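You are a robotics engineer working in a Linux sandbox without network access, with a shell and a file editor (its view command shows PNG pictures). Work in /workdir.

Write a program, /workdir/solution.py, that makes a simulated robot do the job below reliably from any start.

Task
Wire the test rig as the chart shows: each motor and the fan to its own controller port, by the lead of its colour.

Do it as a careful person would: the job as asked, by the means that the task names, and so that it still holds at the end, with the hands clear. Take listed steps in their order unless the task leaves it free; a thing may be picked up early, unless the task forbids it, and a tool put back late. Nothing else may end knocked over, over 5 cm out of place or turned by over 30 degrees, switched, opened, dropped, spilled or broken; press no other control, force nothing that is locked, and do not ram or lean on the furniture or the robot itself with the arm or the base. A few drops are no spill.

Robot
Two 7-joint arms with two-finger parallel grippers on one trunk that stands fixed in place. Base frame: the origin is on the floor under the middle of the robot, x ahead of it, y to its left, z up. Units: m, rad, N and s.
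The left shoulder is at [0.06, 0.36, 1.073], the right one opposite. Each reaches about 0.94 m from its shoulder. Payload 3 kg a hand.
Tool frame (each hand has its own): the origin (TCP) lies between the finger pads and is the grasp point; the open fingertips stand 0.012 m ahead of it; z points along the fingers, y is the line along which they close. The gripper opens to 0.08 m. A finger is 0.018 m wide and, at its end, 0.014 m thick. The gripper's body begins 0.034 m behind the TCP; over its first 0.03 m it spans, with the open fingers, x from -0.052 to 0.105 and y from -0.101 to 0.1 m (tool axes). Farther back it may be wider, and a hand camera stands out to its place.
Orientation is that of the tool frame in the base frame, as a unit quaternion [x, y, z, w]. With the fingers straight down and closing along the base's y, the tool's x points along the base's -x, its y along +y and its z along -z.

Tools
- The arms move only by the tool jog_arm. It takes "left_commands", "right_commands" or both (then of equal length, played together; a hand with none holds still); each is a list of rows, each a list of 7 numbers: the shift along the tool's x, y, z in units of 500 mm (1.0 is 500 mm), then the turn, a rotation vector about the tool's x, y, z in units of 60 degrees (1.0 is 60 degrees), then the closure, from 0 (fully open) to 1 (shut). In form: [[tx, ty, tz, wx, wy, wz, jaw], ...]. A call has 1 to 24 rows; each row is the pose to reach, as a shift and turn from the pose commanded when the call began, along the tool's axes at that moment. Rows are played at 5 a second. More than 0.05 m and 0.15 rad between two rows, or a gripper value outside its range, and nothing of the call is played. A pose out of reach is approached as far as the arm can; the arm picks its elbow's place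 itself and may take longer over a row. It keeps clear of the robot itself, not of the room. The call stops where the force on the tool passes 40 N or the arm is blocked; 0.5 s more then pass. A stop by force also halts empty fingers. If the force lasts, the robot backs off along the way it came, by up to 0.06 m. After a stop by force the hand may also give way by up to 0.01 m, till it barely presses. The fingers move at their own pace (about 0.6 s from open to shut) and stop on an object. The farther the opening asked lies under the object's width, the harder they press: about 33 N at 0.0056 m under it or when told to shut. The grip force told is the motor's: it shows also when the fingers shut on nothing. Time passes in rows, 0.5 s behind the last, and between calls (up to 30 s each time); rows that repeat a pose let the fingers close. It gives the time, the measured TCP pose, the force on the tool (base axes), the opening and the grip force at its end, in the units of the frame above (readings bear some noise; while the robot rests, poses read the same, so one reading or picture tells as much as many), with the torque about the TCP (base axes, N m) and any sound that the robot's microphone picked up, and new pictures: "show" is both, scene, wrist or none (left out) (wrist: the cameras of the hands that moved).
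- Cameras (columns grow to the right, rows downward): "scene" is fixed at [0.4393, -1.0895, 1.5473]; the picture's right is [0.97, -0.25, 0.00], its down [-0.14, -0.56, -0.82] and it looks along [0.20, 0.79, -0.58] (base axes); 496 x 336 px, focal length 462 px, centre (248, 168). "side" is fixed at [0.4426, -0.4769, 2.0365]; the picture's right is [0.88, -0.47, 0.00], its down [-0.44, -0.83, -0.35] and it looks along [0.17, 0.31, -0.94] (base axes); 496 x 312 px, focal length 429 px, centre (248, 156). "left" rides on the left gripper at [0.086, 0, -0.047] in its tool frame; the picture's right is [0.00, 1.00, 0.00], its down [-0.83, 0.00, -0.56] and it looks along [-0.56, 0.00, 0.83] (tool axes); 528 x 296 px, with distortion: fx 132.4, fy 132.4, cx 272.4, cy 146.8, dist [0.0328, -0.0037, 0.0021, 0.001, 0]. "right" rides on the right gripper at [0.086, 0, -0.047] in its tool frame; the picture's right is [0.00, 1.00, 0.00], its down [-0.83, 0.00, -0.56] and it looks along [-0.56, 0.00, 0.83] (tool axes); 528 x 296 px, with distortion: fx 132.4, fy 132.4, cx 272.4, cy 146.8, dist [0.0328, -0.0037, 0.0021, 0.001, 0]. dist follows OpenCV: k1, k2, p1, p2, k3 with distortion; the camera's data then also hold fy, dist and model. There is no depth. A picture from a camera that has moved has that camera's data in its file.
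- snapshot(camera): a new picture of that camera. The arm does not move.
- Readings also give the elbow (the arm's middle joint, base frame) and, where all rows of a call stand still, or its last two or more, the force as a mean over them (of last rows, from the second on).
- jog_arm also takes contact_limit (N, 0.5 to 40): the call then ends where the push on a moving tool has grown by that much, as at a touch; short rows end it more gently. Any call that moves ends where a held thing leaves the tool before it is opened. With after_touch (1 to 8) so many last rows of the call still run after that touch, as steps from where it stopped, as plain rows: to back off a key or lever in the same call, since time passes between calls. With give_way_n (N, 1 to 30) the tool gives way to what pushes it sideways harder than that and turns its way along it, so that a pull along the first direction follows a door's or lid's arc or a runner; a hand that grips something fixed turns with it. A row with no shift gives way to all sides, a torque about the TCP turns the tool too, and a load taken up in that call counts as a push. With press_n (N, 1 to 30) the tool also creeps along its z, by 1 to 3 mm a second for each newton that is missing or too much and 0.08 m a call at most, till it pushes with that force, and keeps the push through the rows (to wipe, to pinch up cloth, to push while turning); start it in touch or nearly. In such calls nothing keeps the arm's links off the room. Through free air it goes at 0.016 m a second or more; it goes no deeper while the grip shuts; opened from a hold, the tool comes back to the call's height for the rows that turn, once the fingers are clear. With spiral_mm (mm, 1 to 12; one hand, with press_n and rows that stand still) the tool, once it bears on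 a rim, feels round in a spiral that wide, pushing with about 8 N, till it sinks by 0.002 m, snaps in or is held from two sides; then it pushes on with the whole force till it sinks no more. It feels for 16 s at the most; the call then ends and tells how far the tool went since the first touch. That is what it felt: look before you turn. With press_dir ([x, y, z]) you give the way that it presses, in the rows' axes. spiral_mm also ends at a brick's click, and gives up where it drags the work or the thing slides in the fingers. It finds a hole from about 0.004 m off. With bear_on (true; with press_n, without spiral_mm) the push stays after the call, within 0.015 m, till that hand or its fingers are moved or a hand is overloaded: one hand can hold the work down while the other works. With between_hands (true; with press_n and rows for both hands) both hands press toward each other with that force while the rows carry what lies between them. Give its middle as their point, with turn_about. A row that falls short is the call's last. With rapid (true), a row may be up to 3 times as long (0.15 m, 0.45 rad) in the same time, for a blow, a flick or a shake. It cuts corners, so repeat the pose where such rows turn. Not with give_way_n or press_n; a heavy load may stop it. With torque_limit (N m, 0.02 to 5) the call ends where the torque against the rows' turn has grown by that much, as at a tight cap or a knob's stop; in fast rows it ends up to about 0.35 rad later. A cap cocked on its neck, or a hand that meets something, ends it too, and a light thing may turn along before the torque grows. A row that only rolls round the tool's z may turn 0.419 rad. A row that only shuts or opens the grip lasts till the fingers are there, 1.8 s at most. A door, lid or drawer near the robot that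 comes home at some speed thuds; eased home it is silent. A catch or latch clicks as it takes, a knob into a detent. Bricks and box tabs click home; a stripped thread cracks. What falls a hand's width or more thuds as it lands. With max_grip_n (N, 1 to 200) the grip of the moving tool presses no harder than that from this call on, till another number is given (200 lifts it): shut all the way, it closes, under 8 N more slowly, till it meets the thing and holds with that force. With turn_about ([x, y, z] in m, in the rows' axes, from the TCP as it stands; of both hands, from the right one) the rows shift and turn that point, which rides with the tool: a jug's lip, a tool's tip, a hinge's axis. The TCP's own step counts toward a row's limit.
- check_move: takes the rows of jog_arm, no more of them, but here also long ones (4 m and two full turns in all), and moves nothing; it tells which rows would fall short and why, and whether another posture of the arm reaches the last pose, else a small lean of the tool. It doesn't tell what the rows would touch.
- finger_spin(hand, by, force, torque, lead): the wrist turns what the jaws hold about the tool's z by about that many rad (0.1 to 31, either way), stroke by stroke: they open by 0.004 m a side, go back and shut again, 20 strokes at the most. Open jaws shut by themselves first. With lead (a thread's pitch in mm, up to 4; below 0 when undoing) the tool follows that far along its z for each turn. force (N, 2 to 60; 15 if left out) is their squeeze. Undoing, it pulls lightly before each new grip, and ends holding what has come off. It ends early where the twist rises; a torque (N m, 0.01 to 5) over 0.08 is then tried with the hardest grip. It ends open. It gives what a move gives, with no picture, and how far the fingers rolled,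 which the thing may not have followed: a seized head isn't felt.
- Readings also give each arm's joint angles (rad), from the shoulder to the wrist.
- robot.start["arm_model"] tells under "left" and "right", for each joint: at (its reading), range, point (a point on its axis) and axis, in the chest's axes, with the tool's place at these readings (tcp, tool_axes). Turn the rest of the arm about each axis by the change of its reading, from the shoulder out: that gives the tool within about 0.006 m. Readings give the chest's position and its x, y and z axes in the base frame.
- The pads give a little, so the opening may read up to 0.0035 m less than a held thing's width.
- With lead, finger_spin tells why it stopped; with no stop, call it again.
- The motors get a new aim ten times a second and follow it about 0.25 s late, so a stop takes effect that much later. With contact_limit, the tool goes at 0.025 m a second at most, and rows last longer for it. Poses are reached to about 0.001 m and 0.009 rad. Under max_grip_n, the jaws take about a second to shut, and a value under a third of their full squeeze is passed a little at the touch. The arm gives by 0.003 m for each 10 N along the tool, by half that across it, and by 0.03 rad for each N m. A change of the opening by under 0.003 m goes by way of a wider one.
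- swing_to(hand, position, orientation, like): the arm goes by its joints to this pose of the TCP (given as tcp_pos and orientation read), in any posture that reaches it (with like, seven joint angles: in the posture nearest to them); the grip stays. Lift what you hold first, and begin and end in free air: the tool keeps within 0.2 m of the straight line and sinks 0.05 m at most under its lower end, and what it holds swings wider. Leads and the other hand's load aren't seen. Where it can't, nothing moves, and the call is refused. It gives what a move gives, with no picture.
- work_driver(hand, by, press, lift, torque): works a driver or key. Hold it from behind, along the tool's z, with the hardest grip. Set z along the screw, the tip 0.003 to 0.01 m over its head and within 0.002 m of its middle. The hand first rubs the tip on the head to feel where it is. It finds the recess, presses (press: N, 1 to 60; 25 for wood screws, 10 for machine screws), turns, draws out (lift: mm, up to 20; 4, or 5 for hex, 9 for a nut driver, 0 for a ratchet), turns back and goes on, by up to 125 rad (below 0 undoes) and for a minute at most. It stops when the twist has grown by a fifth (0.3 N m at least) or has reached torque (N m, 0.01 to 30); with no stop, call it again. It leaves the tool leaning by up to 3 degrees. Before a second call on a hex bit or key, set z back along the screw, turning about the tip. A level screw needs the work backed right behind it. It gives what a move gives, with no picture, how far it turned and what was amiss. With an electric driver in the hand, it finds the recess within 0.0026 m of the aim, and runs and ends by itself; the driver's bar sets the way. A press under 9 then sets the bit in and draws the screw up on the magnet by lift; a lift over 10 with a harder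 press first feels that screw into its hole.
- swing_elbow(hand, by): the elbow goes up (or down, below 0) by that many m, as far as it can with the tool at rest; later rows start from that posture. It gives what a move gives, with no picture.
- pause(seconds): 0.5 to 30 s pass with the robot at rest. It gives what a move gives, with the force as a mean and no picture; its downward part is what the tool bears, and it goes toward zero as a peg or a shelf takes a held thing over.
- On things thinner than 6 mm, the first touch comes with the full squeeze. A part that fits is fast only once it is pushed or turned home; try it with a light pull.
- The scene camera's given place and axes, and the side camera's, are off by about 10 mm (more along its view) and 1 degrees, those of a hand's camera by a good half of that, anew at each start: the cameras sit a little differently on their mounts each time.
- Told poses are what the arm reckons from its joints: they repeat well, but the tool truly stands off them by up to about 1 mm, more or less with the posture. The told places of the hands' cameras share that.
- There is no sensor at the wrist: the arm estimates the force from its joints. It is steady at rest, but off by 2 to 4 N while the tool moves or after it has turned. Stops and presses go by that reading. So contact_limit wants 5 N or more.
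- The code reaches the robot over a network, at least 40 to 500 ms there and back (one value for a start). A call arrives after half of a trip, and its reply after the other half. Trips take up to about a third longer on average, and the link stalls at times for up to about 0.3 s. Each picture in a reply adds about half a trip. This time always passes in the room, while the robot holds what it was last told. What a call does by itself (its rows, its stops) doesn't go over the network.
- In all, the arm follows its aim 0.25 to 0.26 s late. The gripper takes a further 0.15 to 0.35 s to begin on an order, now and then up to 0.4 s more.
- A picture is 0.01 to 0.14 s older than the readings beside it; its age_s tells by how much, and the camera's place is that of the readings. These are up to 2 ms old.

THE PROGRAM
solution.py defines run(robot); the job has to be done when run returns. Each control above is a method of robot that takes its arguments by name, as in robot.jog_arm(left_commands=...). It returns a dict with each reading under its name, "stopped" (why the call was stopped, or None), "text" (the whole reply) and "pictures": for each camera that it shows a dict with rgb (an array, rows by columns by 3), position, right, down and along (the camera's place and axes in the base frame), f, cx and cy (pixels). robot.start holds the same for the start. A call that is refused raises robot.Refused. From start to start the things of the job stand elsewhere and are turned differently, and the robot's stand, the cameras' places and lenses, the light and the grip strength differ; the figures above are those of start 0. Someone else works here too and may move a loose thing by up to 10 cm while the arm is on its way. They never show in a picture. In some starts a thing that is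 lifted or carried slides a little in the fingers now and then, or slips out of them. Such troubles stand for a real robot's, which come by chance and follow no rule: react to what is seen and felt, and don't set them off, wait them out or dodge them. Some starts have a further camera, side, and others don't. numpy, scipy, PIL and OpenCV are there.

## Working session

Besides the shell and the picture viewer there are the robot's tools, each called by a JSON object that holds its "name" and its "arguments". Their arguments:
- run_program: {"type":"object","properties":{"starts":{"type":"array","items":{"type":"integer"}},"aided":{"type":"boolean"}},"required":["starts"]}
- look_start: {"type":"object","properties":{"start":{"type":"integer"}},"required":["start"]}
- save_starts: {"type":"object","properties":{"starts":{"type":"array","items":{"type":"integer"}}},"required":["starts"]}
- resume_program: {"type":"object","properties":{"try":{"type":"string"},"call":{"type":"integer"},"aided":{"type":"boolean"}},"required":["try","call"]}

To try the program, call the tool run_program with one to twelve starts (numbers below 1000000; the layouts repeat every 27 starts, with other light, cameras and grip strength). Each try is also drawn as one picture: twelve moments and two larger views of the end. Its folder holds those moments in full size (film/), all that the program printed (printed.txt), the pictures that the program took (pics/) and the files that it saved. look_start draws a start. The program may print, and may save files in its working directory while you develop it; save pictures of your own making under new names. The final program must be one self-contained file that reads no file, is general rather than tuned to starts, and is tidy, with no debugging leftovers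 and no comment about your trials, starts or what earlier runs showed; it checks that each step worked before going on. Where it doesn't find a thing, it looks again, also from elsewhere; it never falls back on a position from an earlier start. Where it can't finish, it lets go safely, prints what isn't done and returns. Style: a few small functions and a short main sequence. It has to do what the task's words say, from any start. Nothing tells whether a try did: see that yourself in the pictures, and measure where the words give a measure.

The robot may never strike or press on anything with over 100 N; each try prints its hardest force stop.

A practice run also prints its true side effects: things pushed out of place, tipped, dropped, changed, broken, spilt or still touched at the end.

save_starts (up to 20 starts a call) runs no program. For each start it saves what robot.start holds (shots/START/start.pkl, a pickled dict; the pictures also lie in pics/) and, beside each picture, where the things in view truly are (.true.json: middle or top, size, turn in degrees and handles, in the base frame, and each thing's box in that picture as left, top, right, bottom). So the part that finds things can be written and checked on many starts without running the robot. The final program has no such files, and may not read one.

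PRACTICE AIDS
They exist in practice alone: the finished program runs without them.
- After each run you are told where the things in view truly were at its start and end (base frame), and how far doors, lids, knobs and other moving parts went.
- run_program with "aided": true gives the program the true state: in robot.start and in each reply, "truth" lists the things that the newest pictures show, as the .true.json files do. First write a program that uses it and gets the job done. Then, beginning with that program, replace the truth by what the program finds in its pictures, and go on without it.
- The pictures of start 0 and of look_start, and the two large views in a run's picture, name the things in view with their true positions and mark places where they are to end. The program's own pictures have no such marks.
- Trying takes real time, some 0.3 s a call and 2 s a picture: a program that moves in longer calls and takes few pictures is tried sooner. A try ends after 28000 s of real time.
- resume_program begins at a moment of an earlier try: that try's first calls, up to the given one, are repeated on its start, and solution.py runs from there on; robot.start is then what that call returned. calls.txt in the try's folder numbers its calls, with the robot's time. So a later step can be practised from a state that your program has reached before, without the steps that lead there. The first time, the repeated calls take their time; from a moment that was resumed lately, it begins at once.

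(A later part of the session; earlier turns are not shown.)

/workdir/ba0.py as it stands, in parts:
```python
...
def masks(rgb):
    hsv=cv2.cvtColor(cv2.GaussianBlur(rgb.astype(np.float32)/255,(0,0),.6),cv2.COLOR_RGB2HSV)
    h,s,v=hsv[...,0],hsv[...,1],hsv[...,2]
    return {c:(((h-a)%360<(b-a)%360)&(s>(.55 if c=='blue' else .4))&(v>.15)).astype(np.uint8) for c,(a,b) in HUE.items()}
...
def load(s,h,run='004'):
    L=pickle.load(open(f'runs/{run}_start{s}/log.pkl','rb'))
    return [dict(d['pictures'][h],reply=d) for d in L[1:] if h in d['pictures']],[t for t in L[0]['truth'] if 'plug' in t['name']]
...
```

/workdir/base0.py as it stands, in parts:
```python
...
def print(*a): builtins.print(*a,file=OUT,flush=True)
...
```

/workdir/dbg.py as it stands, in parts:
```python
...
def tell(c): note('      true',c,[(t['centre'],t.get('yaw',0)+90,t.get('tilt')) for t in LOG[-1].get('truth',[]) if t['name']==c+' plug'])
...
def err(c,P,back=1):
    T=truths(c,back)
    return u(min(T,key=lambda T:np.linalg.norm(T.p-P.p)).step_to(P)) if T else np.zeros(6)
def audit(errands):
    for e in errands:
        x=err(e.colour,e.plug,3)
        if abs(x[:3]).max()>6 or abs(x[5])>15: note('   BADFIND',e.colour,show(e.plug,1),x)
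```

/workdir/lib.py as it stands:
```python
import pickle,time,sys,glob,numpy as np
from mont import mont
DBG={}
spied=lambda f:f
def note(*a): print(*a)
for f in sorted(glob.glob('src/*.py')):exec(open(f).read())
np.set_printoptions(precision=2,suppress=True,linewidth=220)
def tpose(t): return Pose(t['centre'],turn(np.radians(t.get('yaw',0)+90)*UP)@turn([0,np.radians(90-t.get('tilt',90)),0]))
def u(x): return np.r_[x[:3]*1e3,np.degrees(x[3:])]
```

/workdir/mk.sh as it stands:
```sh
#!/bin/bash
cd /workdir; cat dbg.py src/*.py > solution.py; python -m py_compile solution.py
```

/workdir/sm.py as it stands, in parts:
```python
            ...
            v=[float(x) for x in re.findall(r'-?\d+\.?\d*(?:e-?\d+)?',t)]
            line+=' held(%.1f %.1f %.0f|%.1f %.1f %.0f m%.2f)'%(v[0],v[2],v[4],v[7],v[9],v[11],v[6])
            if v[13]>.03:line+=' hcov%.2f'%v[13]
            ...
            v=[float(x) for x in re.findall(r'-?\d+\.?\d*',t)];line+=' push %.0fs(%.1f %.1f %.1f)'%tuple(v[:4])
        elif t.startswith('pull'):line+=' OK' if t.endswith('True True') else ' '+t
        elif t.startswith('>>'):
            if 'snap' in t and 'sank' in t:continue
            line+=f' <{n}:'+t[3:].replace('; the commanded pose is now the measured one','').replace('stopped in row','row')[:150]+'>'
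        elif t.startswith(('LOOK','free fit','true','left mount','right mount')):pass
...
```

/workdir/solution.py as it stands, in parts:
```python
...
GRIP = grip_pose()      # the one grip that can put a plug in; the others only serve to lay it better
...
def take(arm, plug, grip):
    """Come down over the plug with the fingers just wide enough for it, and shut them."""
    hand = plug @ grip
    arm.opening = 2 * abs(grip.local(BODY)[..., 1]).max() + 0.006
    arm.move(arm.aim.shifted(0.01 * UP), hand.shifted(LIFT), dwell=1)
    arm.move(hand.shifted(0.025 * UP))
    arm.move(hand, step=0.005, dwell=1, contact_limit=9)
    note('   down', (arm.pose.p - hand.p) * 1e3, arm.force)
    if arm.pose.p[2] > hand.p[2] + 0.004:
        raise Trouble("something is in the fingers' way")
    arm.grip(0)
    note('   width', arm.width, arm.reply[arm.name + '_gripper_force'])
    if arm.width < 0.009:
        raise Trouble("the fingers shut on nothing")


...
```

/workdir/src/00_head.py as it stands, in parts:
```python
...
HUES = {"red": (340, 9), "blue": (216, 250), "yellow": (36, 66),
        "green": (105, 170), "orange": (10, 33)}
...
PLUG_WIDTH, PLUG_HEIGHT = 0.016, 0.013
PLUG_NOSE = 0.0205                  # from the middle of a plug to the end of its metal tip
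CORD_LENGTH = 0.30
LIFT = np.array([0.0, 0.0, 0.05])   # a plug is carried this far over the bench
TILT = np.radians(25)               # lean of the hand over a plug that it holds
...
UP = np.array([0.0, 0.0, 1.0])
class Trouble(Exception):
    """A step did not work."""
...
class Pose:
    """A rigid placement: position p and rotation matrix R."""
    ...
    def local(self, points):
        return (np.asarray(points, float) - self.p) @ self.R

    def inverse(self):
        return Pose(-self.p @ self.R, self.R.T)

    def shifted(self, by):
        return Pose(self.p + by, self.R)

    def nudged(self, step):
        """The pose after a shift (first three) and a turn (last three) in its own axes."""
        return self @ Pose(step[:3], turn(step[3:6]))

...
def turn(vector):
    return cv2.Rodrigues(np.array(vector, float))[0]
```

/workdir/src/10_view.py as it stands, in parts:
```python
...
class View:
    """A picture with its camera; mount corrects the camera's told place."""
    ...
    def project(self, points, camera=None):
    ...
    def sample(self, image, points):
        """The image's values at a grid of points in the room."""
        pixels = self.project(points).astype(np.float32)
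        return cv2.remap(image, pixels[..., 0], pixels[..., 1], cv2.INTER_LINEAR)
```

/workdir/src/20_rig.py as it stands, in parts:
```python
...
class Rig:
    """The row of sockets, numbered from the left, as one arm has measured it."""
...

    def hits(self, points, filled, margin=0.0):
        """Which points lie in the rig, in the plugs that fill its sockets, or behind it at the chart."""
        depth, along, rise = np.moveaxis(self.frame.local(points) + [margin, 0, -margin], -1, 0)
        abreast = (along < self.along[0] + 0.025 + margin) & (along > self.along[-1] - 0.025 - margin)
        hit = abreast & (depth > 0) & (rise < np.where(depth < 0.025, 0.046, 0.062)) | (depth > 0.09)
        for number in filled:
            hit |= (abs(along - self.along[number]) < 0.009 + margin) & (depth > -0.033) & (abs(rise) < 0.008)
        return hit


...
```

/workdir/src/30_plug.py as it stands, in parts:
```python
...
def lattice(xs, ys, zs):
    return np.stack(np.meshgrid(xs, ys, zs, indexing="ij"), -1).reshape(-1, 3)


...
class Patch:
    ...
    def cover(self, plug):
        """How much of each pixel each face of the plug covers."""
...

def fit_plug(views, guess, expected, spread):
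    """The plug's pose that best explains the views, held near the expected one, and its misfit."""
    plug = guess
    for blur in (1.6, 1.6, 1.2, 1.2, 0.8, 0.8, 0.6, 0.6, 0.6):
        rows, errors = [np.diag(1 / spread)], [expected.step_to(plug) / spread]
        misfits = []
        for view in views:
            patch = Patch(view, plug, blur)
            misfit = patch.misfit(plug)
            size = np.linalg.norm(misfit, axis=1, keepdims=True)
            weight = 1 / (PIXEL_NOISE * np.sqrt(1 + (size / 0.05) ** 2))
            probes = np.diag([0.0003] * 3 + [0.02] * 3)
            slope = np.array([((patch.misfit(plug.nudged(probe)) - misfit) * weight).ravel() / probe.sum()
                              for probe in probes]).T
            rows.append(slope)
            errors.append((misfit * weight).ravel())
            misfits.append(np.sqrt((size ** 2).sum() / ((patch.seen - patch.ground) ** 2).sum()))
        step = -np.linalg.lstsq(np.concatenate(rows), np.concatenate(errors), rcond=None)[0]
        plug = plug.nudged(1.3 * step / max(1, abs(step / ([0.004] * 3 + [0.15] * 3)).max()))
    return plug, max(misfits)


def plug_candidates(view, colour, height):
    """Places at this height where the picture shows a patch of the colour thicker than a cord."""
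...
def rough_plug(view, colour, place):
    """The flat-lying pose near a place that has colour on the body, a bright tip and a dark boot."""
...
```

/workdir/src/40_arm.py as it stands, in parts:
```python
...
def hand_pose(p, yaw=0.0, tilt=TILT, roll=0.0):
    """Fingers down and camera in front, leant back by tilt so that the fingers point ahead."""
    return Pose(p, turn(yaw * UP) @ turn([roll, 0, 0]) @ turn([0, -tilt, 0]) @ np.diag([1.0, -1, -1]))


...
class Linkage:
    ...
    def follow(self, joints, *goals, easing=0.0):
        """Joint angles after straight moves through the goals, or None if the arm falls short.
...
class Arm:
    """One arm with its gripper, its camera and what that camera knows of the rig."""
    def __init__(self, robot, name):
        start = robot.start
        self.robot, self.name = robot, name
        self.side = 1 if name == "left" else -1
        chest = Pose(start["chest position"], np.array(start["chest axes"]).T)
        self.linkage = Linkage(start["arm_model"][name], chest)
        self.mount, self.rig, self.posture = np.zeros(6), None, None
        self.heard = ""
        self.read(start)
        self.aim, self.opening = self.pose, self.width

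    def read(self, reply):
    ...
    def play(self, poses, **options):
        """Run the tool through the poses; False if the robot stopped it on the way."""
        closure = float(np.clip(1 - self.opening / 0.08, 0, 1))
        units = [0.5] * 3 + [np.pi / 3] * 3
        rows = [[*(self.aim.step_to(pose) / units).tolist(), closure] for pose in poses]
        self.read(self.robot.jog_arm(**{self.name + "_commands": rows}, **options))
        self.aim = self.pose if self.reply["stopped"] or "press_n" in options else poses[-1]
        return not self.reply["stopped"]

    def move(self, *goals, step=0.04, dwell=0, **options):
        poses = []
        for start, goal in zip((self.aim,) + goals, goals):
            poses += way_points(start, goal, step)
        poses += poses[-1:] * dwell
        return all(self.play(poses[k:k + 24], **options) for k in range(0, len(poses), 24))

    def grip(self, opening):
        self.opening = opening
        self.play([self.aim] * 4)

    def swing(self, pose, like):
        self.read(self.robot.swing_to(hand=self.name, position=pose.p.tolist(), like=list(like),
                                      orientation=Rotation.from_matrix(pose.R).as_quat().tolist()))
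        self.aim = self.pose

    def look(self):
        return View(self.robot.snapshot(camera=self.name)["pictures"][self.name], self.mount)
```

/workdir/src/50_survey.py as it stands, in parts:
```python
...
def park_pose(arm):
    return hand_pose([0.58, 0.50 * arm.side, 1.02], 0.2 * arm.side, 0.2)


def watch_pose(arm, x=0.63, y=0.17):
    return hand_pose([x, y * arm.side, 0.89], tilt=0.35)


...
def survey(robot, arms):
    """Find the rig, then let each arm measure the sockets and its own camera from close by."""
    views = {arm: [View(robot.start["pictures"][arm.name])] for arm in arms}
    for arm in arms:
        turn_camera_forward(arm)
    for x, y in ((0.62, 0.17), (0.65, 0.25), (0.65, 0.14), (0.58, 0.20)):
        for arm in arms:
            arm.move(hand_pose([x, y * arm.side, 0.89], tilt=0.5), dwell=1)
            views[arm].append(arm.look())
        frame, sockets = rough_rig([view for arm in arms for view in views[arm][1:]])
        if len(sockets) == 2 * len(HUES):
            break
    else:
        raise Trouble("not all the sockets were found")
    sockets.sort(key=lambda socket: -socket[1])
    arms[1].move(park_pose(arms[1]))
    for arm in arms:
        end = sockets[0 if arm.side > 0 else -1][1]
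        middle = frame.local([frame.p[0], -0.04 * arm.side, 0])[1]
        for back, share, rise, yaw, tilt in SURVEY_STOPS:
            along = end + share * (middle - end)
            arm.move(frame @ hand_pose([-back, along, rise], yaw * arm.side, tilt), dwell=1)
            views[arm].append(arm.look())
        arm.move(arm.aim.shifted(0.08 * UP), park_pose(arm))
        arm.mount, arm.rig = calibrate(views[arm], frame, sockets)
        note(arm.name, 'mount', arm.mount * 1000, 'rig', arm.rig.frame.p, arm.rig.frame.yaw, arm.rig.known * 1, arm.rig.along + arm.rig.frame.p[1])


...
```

```bash
cd /workdir && python - <<'E'
s=open('src/40_arm.py').read()
s=s.replace("        self.aim, self.opening = self.pose, self.width\n","        self.opening = self.width\n")
s=s.replace('''        self.aim = self.pose if self.reply["stopped"] or "press_n" in options else poses[-1]\n''','')
s=s.replace("        self.aim = self.pose\n","")
s=s.replace("self.aim","self.pose")
s=s.replace('''    def grip(self''','''    def shift(self, by, **options):
        return self.move(self.pose.shifted(by), **options)

    def grip(self''')
open('src/40_arm.py','w').write(s)
s=open('src/50_survey.py').read()
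s=s.replace("arm.aim","arm.pose")
s=s.replace("for x, y in ((0.62, 0.17), (0.65, 0.25), (0.65, 0.14), (0.58, 0.20)):","for x, y, z in ((0.62, 0.17, 0.89), (0.65, 0.27, 0.84), (0.65, 0.14, 0.84), (0.64, 0.36, 0.86)):")
s=s.replace("[x, y * arm.side, 0.89], tilt=0.5","[x, y * arm.side, z], tilt=0.5")
open('src/50_survey.py','w').write(s)
s=open('src/20_rig.py').read()
s=s.replace('''            hit |= (abs(along - self.along[number]) < 0.009 + margin) & (depth > -0.033) & (abs(rise) < 0.008)
''','''            half_width = np.where(depth > -0.026, 0.009, 0.004) + margin
            hit |= (abs(along - self.along[number]) < half_width) & (depth > -0.05) & (abs(rise) < 0.008)
''')
open('src/20_rig.py','w').write(s)
E
cat > src/60_find.py <<'E'
# ---------------------------------------------------------------- finding the leads

FLAT = np.array([0.01, 0.01, 0.0003, 0.01, 0.01, 0.5])      # leeway of a plug that lies on the bench
PROPPED = np.array([0.01, 0.01, 0.005, 0.15, 0.3, 0.5])     # and of one that may rest on a cord


def loose_plugs(view, rig, filled, colour):
    """Merit and pose of each plug of the colour that the view shows on the bench."""
    for place in plug_candidates(view, colour, rig.rest_z):
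        if not rig.hits(np.linspace(place, view.camera.p, 80), filled).any():
            pose, score = rough_plug(view, colour, place)
            if score > 1.25:
                yield score - np.linalg.norm(place - view.camera.p), pose


def best_plugs(sightings, count):
    poses = []
    for _, pose in sorted(sightings, key=lambda sighting: -sighting[0]):
        if all(np.linalg.norm(pose.p - other.p) > 0.02 for other in poses):
            poses.append(pose)
    return poses[:count]


def filled_sockets(views, rig):
    """The sockets that show a plug of their colour."""
    top = lattice([-0.008, -0.004, 0], [-0.004, 0, 0.004], [0.005])
    return {number for number, (colour, seat) in enumerate(zip(rig.colours, rig.seats)) for view in views
            if abs(view.camera.p[1] - seat.p[1]) < 0.3 and view.shows([colour], seat.place(top)).mean() > 0.8}


def crossing(views, places):
    """The point nearest to the lines of sight from the views to these places."""
    rays = [(place - view.camera.p) / np.linalg.norm(place - view.camera.p) for view, place in zip(views, places)]
    across = [np.eye(3) - np.outer(ray, ray) for ray in rays]
    return np.linalg.solve(sum(across), sum(a @ place for a, place in zip(across, places)))


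def inspect_plug(arm, filled, colour, plug):
    """Measure a plug from close by; also gives the view from straight above it."""
    views, places = [], []
    for offset in ([-0.095, 0.03 * arm.side, 0.06], [-0.058, 0, 0.055]):
        arm.move(hand_pose(plug.p + offset), dwell=1)
        views.append(arm.look())
        near = [(merit - 20 * np.linalg.norm(pose.p - plug.p), pose)
                for merit, pose in loose_plugs(views[-1], arm.rig, filled & arm.rig.pair(colour), colour)
                if np.linalg.norm(pose.p - plug.p) < 0.04]
        if not near:
            raise Trouble(f"the {colour} plug is no longer there")
        plug, = best_plugs(near, 1)
        places.append(plug.p)
    guess = Pose(crossing(views, places), plug.R)
    fitted, misfit = fit_plug(views, guess if 0.005 < guess.p[2] - plug.p[2] < 0.05 else plug, PROPPED)
    note('   free fit', show(fitted), misfit, guess.p, fitted.R[2, 1])
    pitch = -np.arcsin(fitted.R[2, 0])
    if abs(pitch) < 0.1 and fitted.p[2] < plug.p[2] + 0.0025:
        (fitted, misfit), pitch = fit_plug(views, plug, FLAT), 0
    height = max(fitted.p[2], plug.p[2] + 0.0125 * abs(pitch))
    fitted = Pose([*fitted.p[:2], height], turn(fitted.yaw * UP) @ turn([0, pitch, 0]))
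    note('   fit', show(fitted), misfit, 'cover', covering(views[-1], colour, fitted), 'err', err(colour, fitted))
    return fitted, views[-1]


def covering(view, colour, plug):
    """The share of the plug's top that other leads cover."""
    top = lattice(np.arange(-0.012, 0.02, 0.001), np.arange(-0.007, 0.0071, 0.001), [0.008])
    return view.shows(set(HUES) - {colour}, plug.place(top)).mean()


def trace_cord(view, colour, plug):
    """Point and heading of the cord at each millimetre behind a plug."""
    lengths = np.arange(55) / 1000
    tint = cv2.GaussianBlur(np.float32(view.masks[colour]), (0, 0), 1.5)
    headings = np.array([plug.yaw + kink + bend * lengths
                         for kink in np.arange(-0.4, 0.41, 0.05) for bend in range(-30, 31, 2)])
    steps = np.stack([np.cos(headings), np.sin(headings), 0 * headings], -1) / 1000
    arcs = plug.place([-PLUG_NOSE, 0, 0]) - np.cumsum(steps, 1)
    best = view.sample(tint, arcs).sum(1).argmax()
    return arcs[best], headings[best]


E
cat > src/70_plan.py <<'E'
# ---------------------------------------------------------------- planning

FINGERTIPS = lattice([-0.009, 0.009], [-0.022, 0.022], [0.012])
HAND = np.concatenate([lattice([-0.009, 0, 0.009], np.linspace(-0.025, 0.025, 7), [0.012, 0.004, -0.004, -0.012]),
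                       lattice([-0.021, 0, 0.021], np.linspace(-0.102, 0.102, 21), [-0.034, -0.05]),
                       lattice([-0.052], [-0.03, 0, 0.03], [-0.05]),
                       lattice([0.072, 0.108], [-0.022, 0.022], [-0.04])])
STANCES = [(0, TILT, 0), (0, 0, 0), (np.pi, 0, 0), (0, TILT, -0.2), (0, TILT, 0.2)]    # yaw, tilt, roll


def grip_pose(clearance, yaw=0.0, tilt=TILT, roll=0.0):
    """The hand in the frame of a plug, with the fingertips that far over the bench."""
    hand = hand_pose([-0.0095 * np.sin(tilt), 0, 0], yaw, tilt, roll)
    return hand.shifted((clearance - PLUG_HEIGHT / 2 - hand.place(FINGERTIPS)[:, 2].min()) * UP)


# The hold that puts a plug in; its fingertips pass over a cord that lies beside the plug.
HOLD = grip_pose(0.0045)


class Grip:
    """A way to take a plug, by its body or by the cord that far behind its middle.

    Fingers that are set askew turn the plug into line as they shut."""

    def __init__(self, place, behind, stance, skew):
        self.by_cord = behind > 0
        self.can_plug_in = not self.by_cord and stance == STANCES[0]
        hold = grip_pose(0.0015 if self.by_cord or stance[2] else 0.0045, *stance)
        self.hand = place @ Pose(R=turn(skew * UP)) @ hold
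        self.hold = hold.shifted([-behind, 0, 0])
        self.opening = (0.013 if self.by_cord else 0.022) + 0.02 * abs(skew)
        self.least_width = 0.0012 if self.by_cord else 0.009
        self.effort = 5 * behind + abs(skew) + 0.1 * stance[0] + 0.5 * (TILT - stance[1]) + 3 * abs(stance[2])

    def clutter(self, view, colour):
        """How much of other leads lies between the fingers or under them."""
        points = lattice(np.linspace(-0.01, 0.01, 11), np.linspace(-0.025, 0.025, 26), [0.006])
        seen = view.shows(set(HUES) - {colour}, self.hand.place(points))
        between = abs(points[:, 1]) < self.opening / 2 - (0 if self.by_cord else 0.003)
        return 6 * seen[between].mean() + 1.5 * seen[~between].mean()


def grips_on(view, rig, colour, plug):
    points, headings = trace_cord(view, colour, plug)
    for stance, skew in product(STANCES, (0, -0.2, 0.2, -0.4, 0.4)):
        yield Grip(plug, 0, stance, skew)
        for k in (12, 27, 42):
            place = Pose([*points[k, :2], max(rig.rest_z, points[k, 2] - 0.004)], turn(headings[k] * UP))
            yield Grip(place, PLUG_NOSE + k / 1000, stance, 1.8 * skew)


def can_visit(arm, filled, *hands):
    """Whether the arm can come down to each of these poses in turn without touching the rig."""
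    if any(arm.rig.hits(hand.place(HAND), filled, 0.003).any() for hand in hands):
        return False
    path = [pose for hand in hands for pose in (hand.shifted(LIFT), hand, hand.shifted(LIFT))]
    return arm.linkage.follow(arm.joints, *path) is not None


def cord_between(first, second):
    """Points along the cord of a lead whose plugs have these poses, and the length that it lacks."""
    t = np.linspace(0, 1, 40)[:, None]
    weights = np.hstack([(1 - t) ** 3, 3 * t * (1 - t) ** 2, 3 * t * t * (1 - t), t ** 3])
    curves = [weights @ np.r_[first.place([[-PLUG_NOSE, 0, 0], [-reach, 0, 0]]),
                              second.place([[-reach, 0, 0], [-PLUG_NOSE, 0, 0]])]
              for reach in np.arange(0.08, 0.3, 0.01)]
    spare = CORD_LENGTH - np.linalg.norm(np.diff(curves, axis=1), axis=2).sum(1)
    return curves[abs(spare).argmin()], max(0, -spare[0])


class Errand:
    """A loose plug, its socket, the pose of the lead's other plug and the side of it that this one is for."""

    def __init__(self, colour, plug, socket, partner, side):
        self.colour, self.plug, self.socket, self.partner, self.side = colour, plug, socket, partner, side


def errands_for(rig, filled, colour, plugs):
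    """Pair the loose plugs of a lead with its empty sockets, left with left."""
    pair = rig.pair(colour)
    leftward = sum((plug.R[:, 1] for plug in plugs), rig.frame.R[:, 1])
    plugs = sorted(plugs, key=lambda plug: -plug.p @ leftward)
    ends = plugs + [rig.seats[number] for number in pair & filled]
    return [Errand(colour, plug, socket, partner, 1 if socket == min(pair) else -1)
            for plug, socket, partner in zip(plugs, sorted(pair - filled), ends[::-1])]


def is_blocked(rig, errand, errands):
    """Whether another loose plug lies so near the socket that it could not be taken afterwards."""
    seat = rig.seats[errand.socket]
    return any(np.linalg.norm(seat.local(other.plug.p)[:2] / [0.06, 0.04]) < 1
               for other in errands if other is not errand)


def resting_places(rig, errand, views):
    """Spots on the bench for the plug, the best first: free of cords and beside the lead's other plug."""
    room = lattice(np.arange(-0.045, 0.03, 0.003), np.arange(-0.024, 0.025, 0.003), [0.004])
    beside = rig.frame.local(errand.partner.p)[1] + 0.11 * errand.side
    wanted = np.clip(rig.along[errand.socket], beside - 0.03, beside + 0.03)
    spots = []
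    for back, aside in product(np.arange(0, 0.09, 0.015), np.arange(-0.15, 0.151, 0.015)):
        spot = Pose([*rig.frame.place([-0.08 - back, wanted + aside, 0])[:2], rig.rest_z + 0.002], rig.frame.R)
        points = spot.place(room)
        clutter = np.mean([view.shows(set(HUES) - {errand.colour}, points) for view in views])
        crowding = max(0, 0.07 - np.linalg.norm(spot.p - errand.partner.p))
        way = np.hypot(back, aside) + 0.3 * np.linalg.norm(spot.p - errand.plug.p)
        spots.append((0.6 * clutter + 3 * (cord_between(spot, errand.partner)[1] + crowding) + way, spot))
    return [spot for _, spot in sorted(spots, key=lambda pair: pair[0])]


E
cat > src/80_hand.py <<'E'
# ---------------------------------------------------------------- handling a plug

def lower(arm, hand):
    """Come straight down to a pose, the last part gently; False if something is in the way."""
    arm.move(hand.shifted(0.022 * UP), step=0.015, dwell=1)
    arm.move(hand, step=0.004, dwell=1, contact_limit=8)
    return arm.pose.p[2] < hand.p[2] + 0.003


def take(arm, grip):
    arm.opening = grip.opening
    arm.move(arm.pose.shifted(0.01 * UP), grip.hand.shifted(LIFT))
    down = lower(arm, grip.hand)
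    note('   down', (arm.pose.p - grip.hand.p) * 1e3, arm.force)
    if not down:
        raise Trouble("something is in the fingers' way")
    arm.grip(0)
    note('   width', arm.width, arm.reply[arm.name + '_gripper_force'])
    if arm.width < grip.least_width:
        raise Trouble("the fingers shut on nothing")


def carry(arm, *goals):
    width = arm.width
    if not arm.move(*goals, step=0.02) or arm.width < width / 3:
        raise Trouble("the plug was lost or held back on the way")


def lifted(arm):
    """The poses that raise a held plug and draw it back clear of the rig."""
    depth = arm.rig.frame.local(arm.pose.p)[0]
    return arm.pose.shifted(LIFT), arm.pose.shifted(LIFT - max(0, depth + 0.045) * arm.rig.frame.R[:, 0])


def let_go(arm):
    arm.grip(arm.width + 0.009)
    arm.shift(LIFT, step=0.02)


def lay_down(arm, hand):
    carry(arm, hand.shifted(LIFT))
    lower(arm, hand)
    let_go(arm)


def sits_well(arm, colour):
    """Whether the plug lies squarely between the fingers, with nothing else."""
    view = arm.look()
    plug = arm.pose @ HOLD.inverse()
    top = view.shows([colour], plug.place(lattice(np.linspace(-0.009, 0.009, 10), [-0.004, 0, 0.004], [0.0065])))
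    note('   in hand', np.zeros(6), top.mean(), 'true', -err(colour, plug), 'cover', covering(view, colour, plug), arm.width)
    return abs(arm.width - PLUG_WIDTH + 0.001) < 0.0013 and top.mean() > 0.7


def has_latched(arm):
    """Try the held plug with a pull too light to undo its latch."""
    before, pull = arm.pose.p, -0.0025 * arm.rig.frame.R[:, 0]
    arm.shift(pull, dwell=2)
    followed = np.linalg.norm(arm.pose.p - before)
    note('   tug', followed * 1e3, arm.force)
    arm.shift(-pull)
    return followed < 0.001


def push_home(arm):
    """Feel the plug into the socket ahead of it; True if it clicks and stays."""
    t0 = arm.reply['time_s']  # DBG
    for force in (20, 27):
        start = arm.pose.p
        arm.play([arm.pose] * 3, press_n=force, spiral_mm=5, press_dir=(arm.rig.frame.R[:, 0] @ arm.pose.R).tolist())
        note('   pushed', arm.reply['time_s'] - t0, min((arm.pose.p - (seat @ HOLD).p for seat in arm.rig.seats), key=np.linalg.norm) * 1e3, arm.force)
        if "snap" in arm.reply["text"]:
            return has_latched(arm)
        if np.linalg.norm(arm.pose.p - start) < 0.007:
            break
    return False


def plug_in(arm, errand):
    """Take the held plug to its socket; False if it is still in the hand afterwards."""
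    hand, ahead = arm.rig.seats[errand.socket] @ HOLD, arm.rig.frame.R[:, 0]
    over = hand.shifted(0.028 * UP - 0.028 * ahead)
    carry(arm, *lifted(arm), over)
    if not sits_well(arm, errand.colour):
        return False
    arm.move(hand.shifted(0.002 * UP - 0.018 * ahead), hand.shifted(-0.012 * ahead), step=0.005, contact_limit=9)
    if arm.width > PLUG_WIDTH / 2 and arm.pose.p[2] < hand.p[2] + 0.003 and push_home(arm):
        let_go(arm)
        return True
    carry(arm, arm.pose.shifted(-0.014 * ahead), over)
    return False


E
cat > src/90_job.py <<'E'
# ---------------------------------------------------------------- the job

class Job:
    """What is known of the wiring so far, and the choice of the next thing to do."""

    def __init__(self, arms):
        self.arms, self.rig = arms, arms[1].rig
        self.filled, self.latched = set(), set()
        self.views, self.errands = [], []
        self.tries, self.bad_hands = [], []

    def look_over(self):
        """Find the filled sockets and the loose plugs, from further places while one is missing."""
        self.views, sightings = [], {colour: [] for colour in HUES}
        for x, y in ((0.63, 0.17), (0.56, 0.20), (0.66, 0.14), (0.62, 0.36)):
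            for arm in self.arms:
                arm.move(watch_pose(arm, x, y))
                self.views.append(arm.look())
            self.filled = filled_sockets(self.views, self.rig)
            self.errands = []
            for colour in HUES:
                pair = self.rig.pair(colour)
                for view in self.views[-2:]:
                    sightings[colour] += loose_plugs(view, self.rig, pair & (self.filled | self.latched), colour)
                plugs = best_plugs(sightings[colour], len(pair - self.filled))
                self.errands += errands_for(self.rig, self.filled, colour, plugs)
            note('LOOK filled', sorted(self.filled), [(e.colour[0], e.socket, show(e.plug, 1)) for e in self.errands]); audit(self.errands)
            if len(self.errands) + len(self.filled) == len(self.rig.seats):
                break
            note('   MISSING', sorted(self.filled), sorted(self.latched), sorted(e.socket for e in self.errands))

    def view_of(self, errand):
        return min(self.views, key=lambda view: np.linalg.norm(view.camera.p - errand.plug.p))

    def cost(self, errand):
        """Plugs near the rig go first, unless they are covered or their cord would come to cover others."""
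        cord, lack = cord_between(self.rig.seats[errand.socket], errand.partner)
        gaps = np.array([np.linalg.norm((cord - other.plug.p)[:, :2], axis=1).min()
                         for other in self.errands if other.colour != errand.colour])
        return (10 * (lack - self.rig.frame.local(errand.plug.p)[0])
                + 10 * covering(self.view_of(errand), errand.colour, errand.plug)
                + 1.5 * np.exp(-(gaps / 0.03) ** 2).sum()
                + 5 * is_blocked(self.rig, errand, self.errands)
                - 0.5 * len(self.rig.pair(errand.colour) & self.filled)
                + 0.25 * self.tries.count(errand.socket) ** 2)

    def plan(self, arm, errand, view):
        """A grip, and either None if the plug can go straight in or else a spot to lay it first."""
        def cost(grip):
            failures = sum(np.linalg.norm(grip.hand.p - hand.p) < 0.008 for hand in self.bad_hands)
            return grip.effort + grip.clutter(view, errand.colour) + failures

        grips = sorted(grips_on(view, arm.rig, errand.colour, errand.plug), key=cost)
        if arm.rig.known[errand.socket] and not is_blocked(self.rig, errand, self.errands):
            seated = arm.rig.seats[errand.socket] @ HOLD
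            for grip in grips:
                if grip.can_plug_in and cost(grip) < 1 and can_visit(arm, self.filled, grip.hand, seated):
                    return cost(grip) / 2, grip, None
        spots = resting_places(arm.rig, errand, self.views)
        for grip in grips:
            if can_visit(arm, self.filled, grip.hand):
                for spot, share in product(spots[:1] + spots[5:60:10], (0.2, 0.5)):
                    spot = spot.nudged([0, 0, 0, 0, 0, share * errand.plug.yaw])
                    if can_visit(arm, self.filled, grip.hand, spot @ grip.hold):
                        return 1 + cost(grip), grip, spot
        return np.inf, None, None

    def choose(self):
        for errand in sorted(self.errands, key=self.cost):
            middle = errand.plug.p[1] + self.rig.seats[errand.socket].p[1]
            costs = [self.plan(arm, errand, self.view_of(errand))[0] - arm.side * middle for arm in self.arms]
            if min(costs) < np.inf:
                return self.arms[np.argmin(costs)], errand
        raise Trouble("no loose plug can be reached")

    def attend(self, arm, errand):
        """Put the plug in, or else lay it down where that can be done next time."""
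        errand.plug, view = inspect_plug(arm, self.filled, errand.colour, errand.plug)
        c, grip, spot = self.plan(arm, errand, view)
        if grip is None:
            raise Trouble(f"the {errand.colour} plug cannot be gripped")
        note('   GRIP', 'c%.2f e%.2f' % (c, grip.effort), 'yaw%.0f' % np.degrees(grip.hand.yaw), 'cord%.0f' % (grip.hold.p[0] * 1e3) if grip.by_cord else '', 'STAGE ' + show(spot, 1) if spot else '')
        self.bad_hands.append(grip.hand)
        take(arm, grip)
        self.bad_hands.pop()
        if spot is not None:
            carry(arm, *lifted(arm))
            lay_down(arm, spot @ grip.hold)
        elif plug_in(arm, errand):
            self.latched.add(errand.socket)
            note('   OK')
        else:
            note('   NOT IN')
            lay_down(arm, resting_places(arm.rig, errand, self.views)[0] @ HOLD)

    def step(self):
        arm, errand = self.choose()
        note('STEP', arm.name, errand.colour, errand.socket, 't', arm.reply['time_s'], [(e.socket, round(float(self.cost(e)), 1)) for e in self.errands])
        self.tries.append(errand.socket)
        for other in set(self.arms) - {arm}:
            other.move(park_pose(other))
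        try:
            self.attend(arm, errand)
        except Trouble as trouble:
            note('   TROUBLE', trouble)
            let_go(arm)
        tell(errand.colour)
        arm.move(arm.pose.shifted(0.03 * UP), watch_pose(arm))
        if abs(arm.joints - arm.posture).max() > 0.15:
            arm.swing(watch_pose(arm), arm.posture)


@spied
def run(robot):
    arms = [Arm(robot, "left"), Arm(robot, "right")]
    survey(robot, arms)
    job = Job(arms)
    DBG['cal'] = {a.name: (a.mount, a.rig.frame.p, a.rig.frame.R, a.rig.colours, a.rig.along, a.rig.known) for a in arms}
    for _ in range(20):
        job.look_over()
        if not job.errands:
            break
        job.step()
    note('END', sorted(job.filled), sorted(job.latched))
E
python - <<'E'
s=open('src/10_view.py').read()
s=s.rstrip('\n')+'''

    def shows(self, colours, points):
        """Whether the picture has one of the colours at each point."""
        return np.any([self.sample(self.masks[colour], points[None])[0] for colour in colours], axis=0)


'''
open('src/10_view.py','w').write(s)
s=open('src/20_rig.py').read()
s=s.replace('''    def hits(self''','''    def pair(self, colour):
        return {number for number, label in enumerate(self.colours) if label == colour}

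    def hits(self''')
open('src/20_rig.py','w').write(s)
s=open('src/30_plug.py').read()
s=s.replace("def fit_plug(views, guess, expected, spread):","def fit_plug(views, guess, spread):").replace("expected.step_to","guess.step_to")
open('src/30_plug.py','w').write(s)
s=open('sm.py').read()
s=s.replace("line+=' held(%.1f %.1f %.0f|%.1f %.1f %.0f m%.2f)'%(v[0],v[2],v[4],v[7],v[9],v[11],v[6])","line+=' held(%.1f %.1f %.0f°)'%(v[7],v[9],v[11])+(' top%.2f'%v[6] if v[6]<.99 else '')")
s=s.replace("elif t.startswith('pull'):line+=' OK' if t.endswith('True True') else ' '+t","elif t.startswith('tug'):line+=' '+t[:9] if float(t.split()[1])>.4 else ''\n        elif t.startswith('GRIP'):line+='' if t.startswith('GRIP c0.0') else t[4:]")
s=s.replace(".replace('stopped in row','row')",".replace('stopped in row','row').replace('the force on the tool changed by as much as was asked; the commanded pose now lies on the row\\'s line, as far along as the tool got','touch').replace(' (left hand)','').replace(' (right hand)','')")
open('sm.py','w').write(s)
E
cat > t_len.py <<'E'
exec(open('lib.py').read())
# cord length check + offline test of planning on a logged state
L=pickle.load(open('runs/007_start3/log.pkl','rb'));C=pickle.load(open('runs/007_start3/dbg.pkl','rb'))['cal']
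class R: start=L[0]
arms=[Arm(R,n) for n in ('left','right')]
for a in arms:
    m,p,Rm,col,al,kn=C[a.name];a.mount=m;a.rig=Rig(Pose(p,Rm),list(zip(col,al)),kn*9);a.read(L[326])
job=Job(arms);pics={'left':L[325]['pictures']['left'],'right':L[327]['pictures']['right']}
Arm.move=lambda *a,**k:True;Arm.look=lambda s:View(pics[s.name],s.mount)
show=lambda P,s=0:(P.p.round(3).tolist(),round(np.degrees(P.yaw)));audit=lambda e:0
t=time.time();job.look_over();print(time.time()-t);a,e=job.choose();print(a.name,e.colour,time.time()-t)
v=job.views[0];im=cv2.resize((v.rgb[...,::-1]*255).astype(np.uint8),None,fx=3,fy=3)
def dots(P,c):
    for q in v.project(P):cv2.circle(im,tuple(int(x) for x in q*3+1),1,c,-1)
for e in job.errands:
  dots(trace_cord(v,e.colour,e.plug)[0],(255,255,255))
  for a in arms:
    c,g,s=job.plan(a,e,v);print(e.colour,a.name,c,g and (show(g.hand),g.by_cord,g.effort),s and show(s))
    if g and a.name=='left':dots(g.hand.place(HAND[:84:4]),(255,0,255))
dots(cord_between(job.rig.seats[0],job.rig.seats[2])[0],(0,0,0));dots(cord_between(job.rig.seats[5],job.rig.seats[8])[0],(0,0,0))
cv2.imwrite('v/a.png',im[:600,300:])
E
python t_len.py
```

```text
LOOK filled [0, 1, 2, 4, 5, 6, 8, 9] [('b', 3, ([0.744, 0.063, 0.745], -32)), ('y', 7, ([0.644, -0.054, 0.745], -47))]
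0.2486727237701416
left blue 0.49956345558166504
blue left 1.8193181818181818 (([0.702, 0.095, 0.755], -38), True, np.float64(0.2375)) ([0.714, 0.124, 0.748], -6)
blue right 1.8193181818181818 (([0.702, 0.095, 0.755], -38), True, np.float64(0.2375)) ([0.714, 0.123, 0.747], -7)
yellow left 0.041666666666666664 (([0.641, -0.051, 0.758], -47), False, np.float64(0.0)) None
yellow right 0.041666666666666664 (([0.641, -0.051, 0.758], -47), False, np.float64(0.0)) None
```

View /workdir/v/a.png

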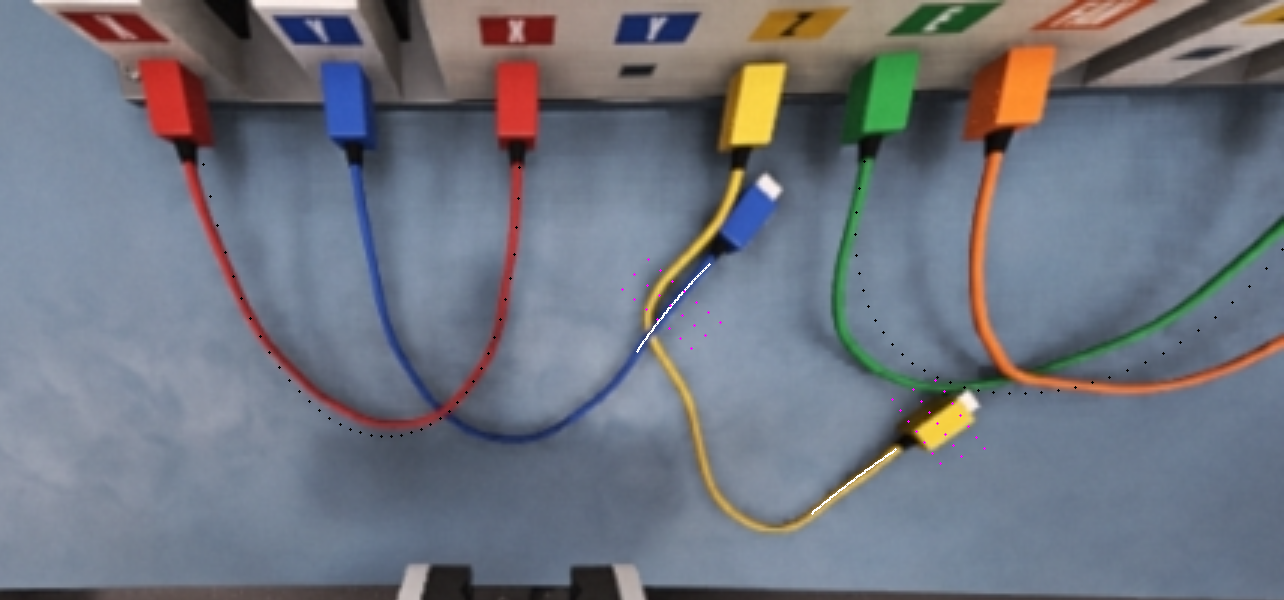

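```bash
cd /workdir && ./mk.sh
```

```text
(no output)
```

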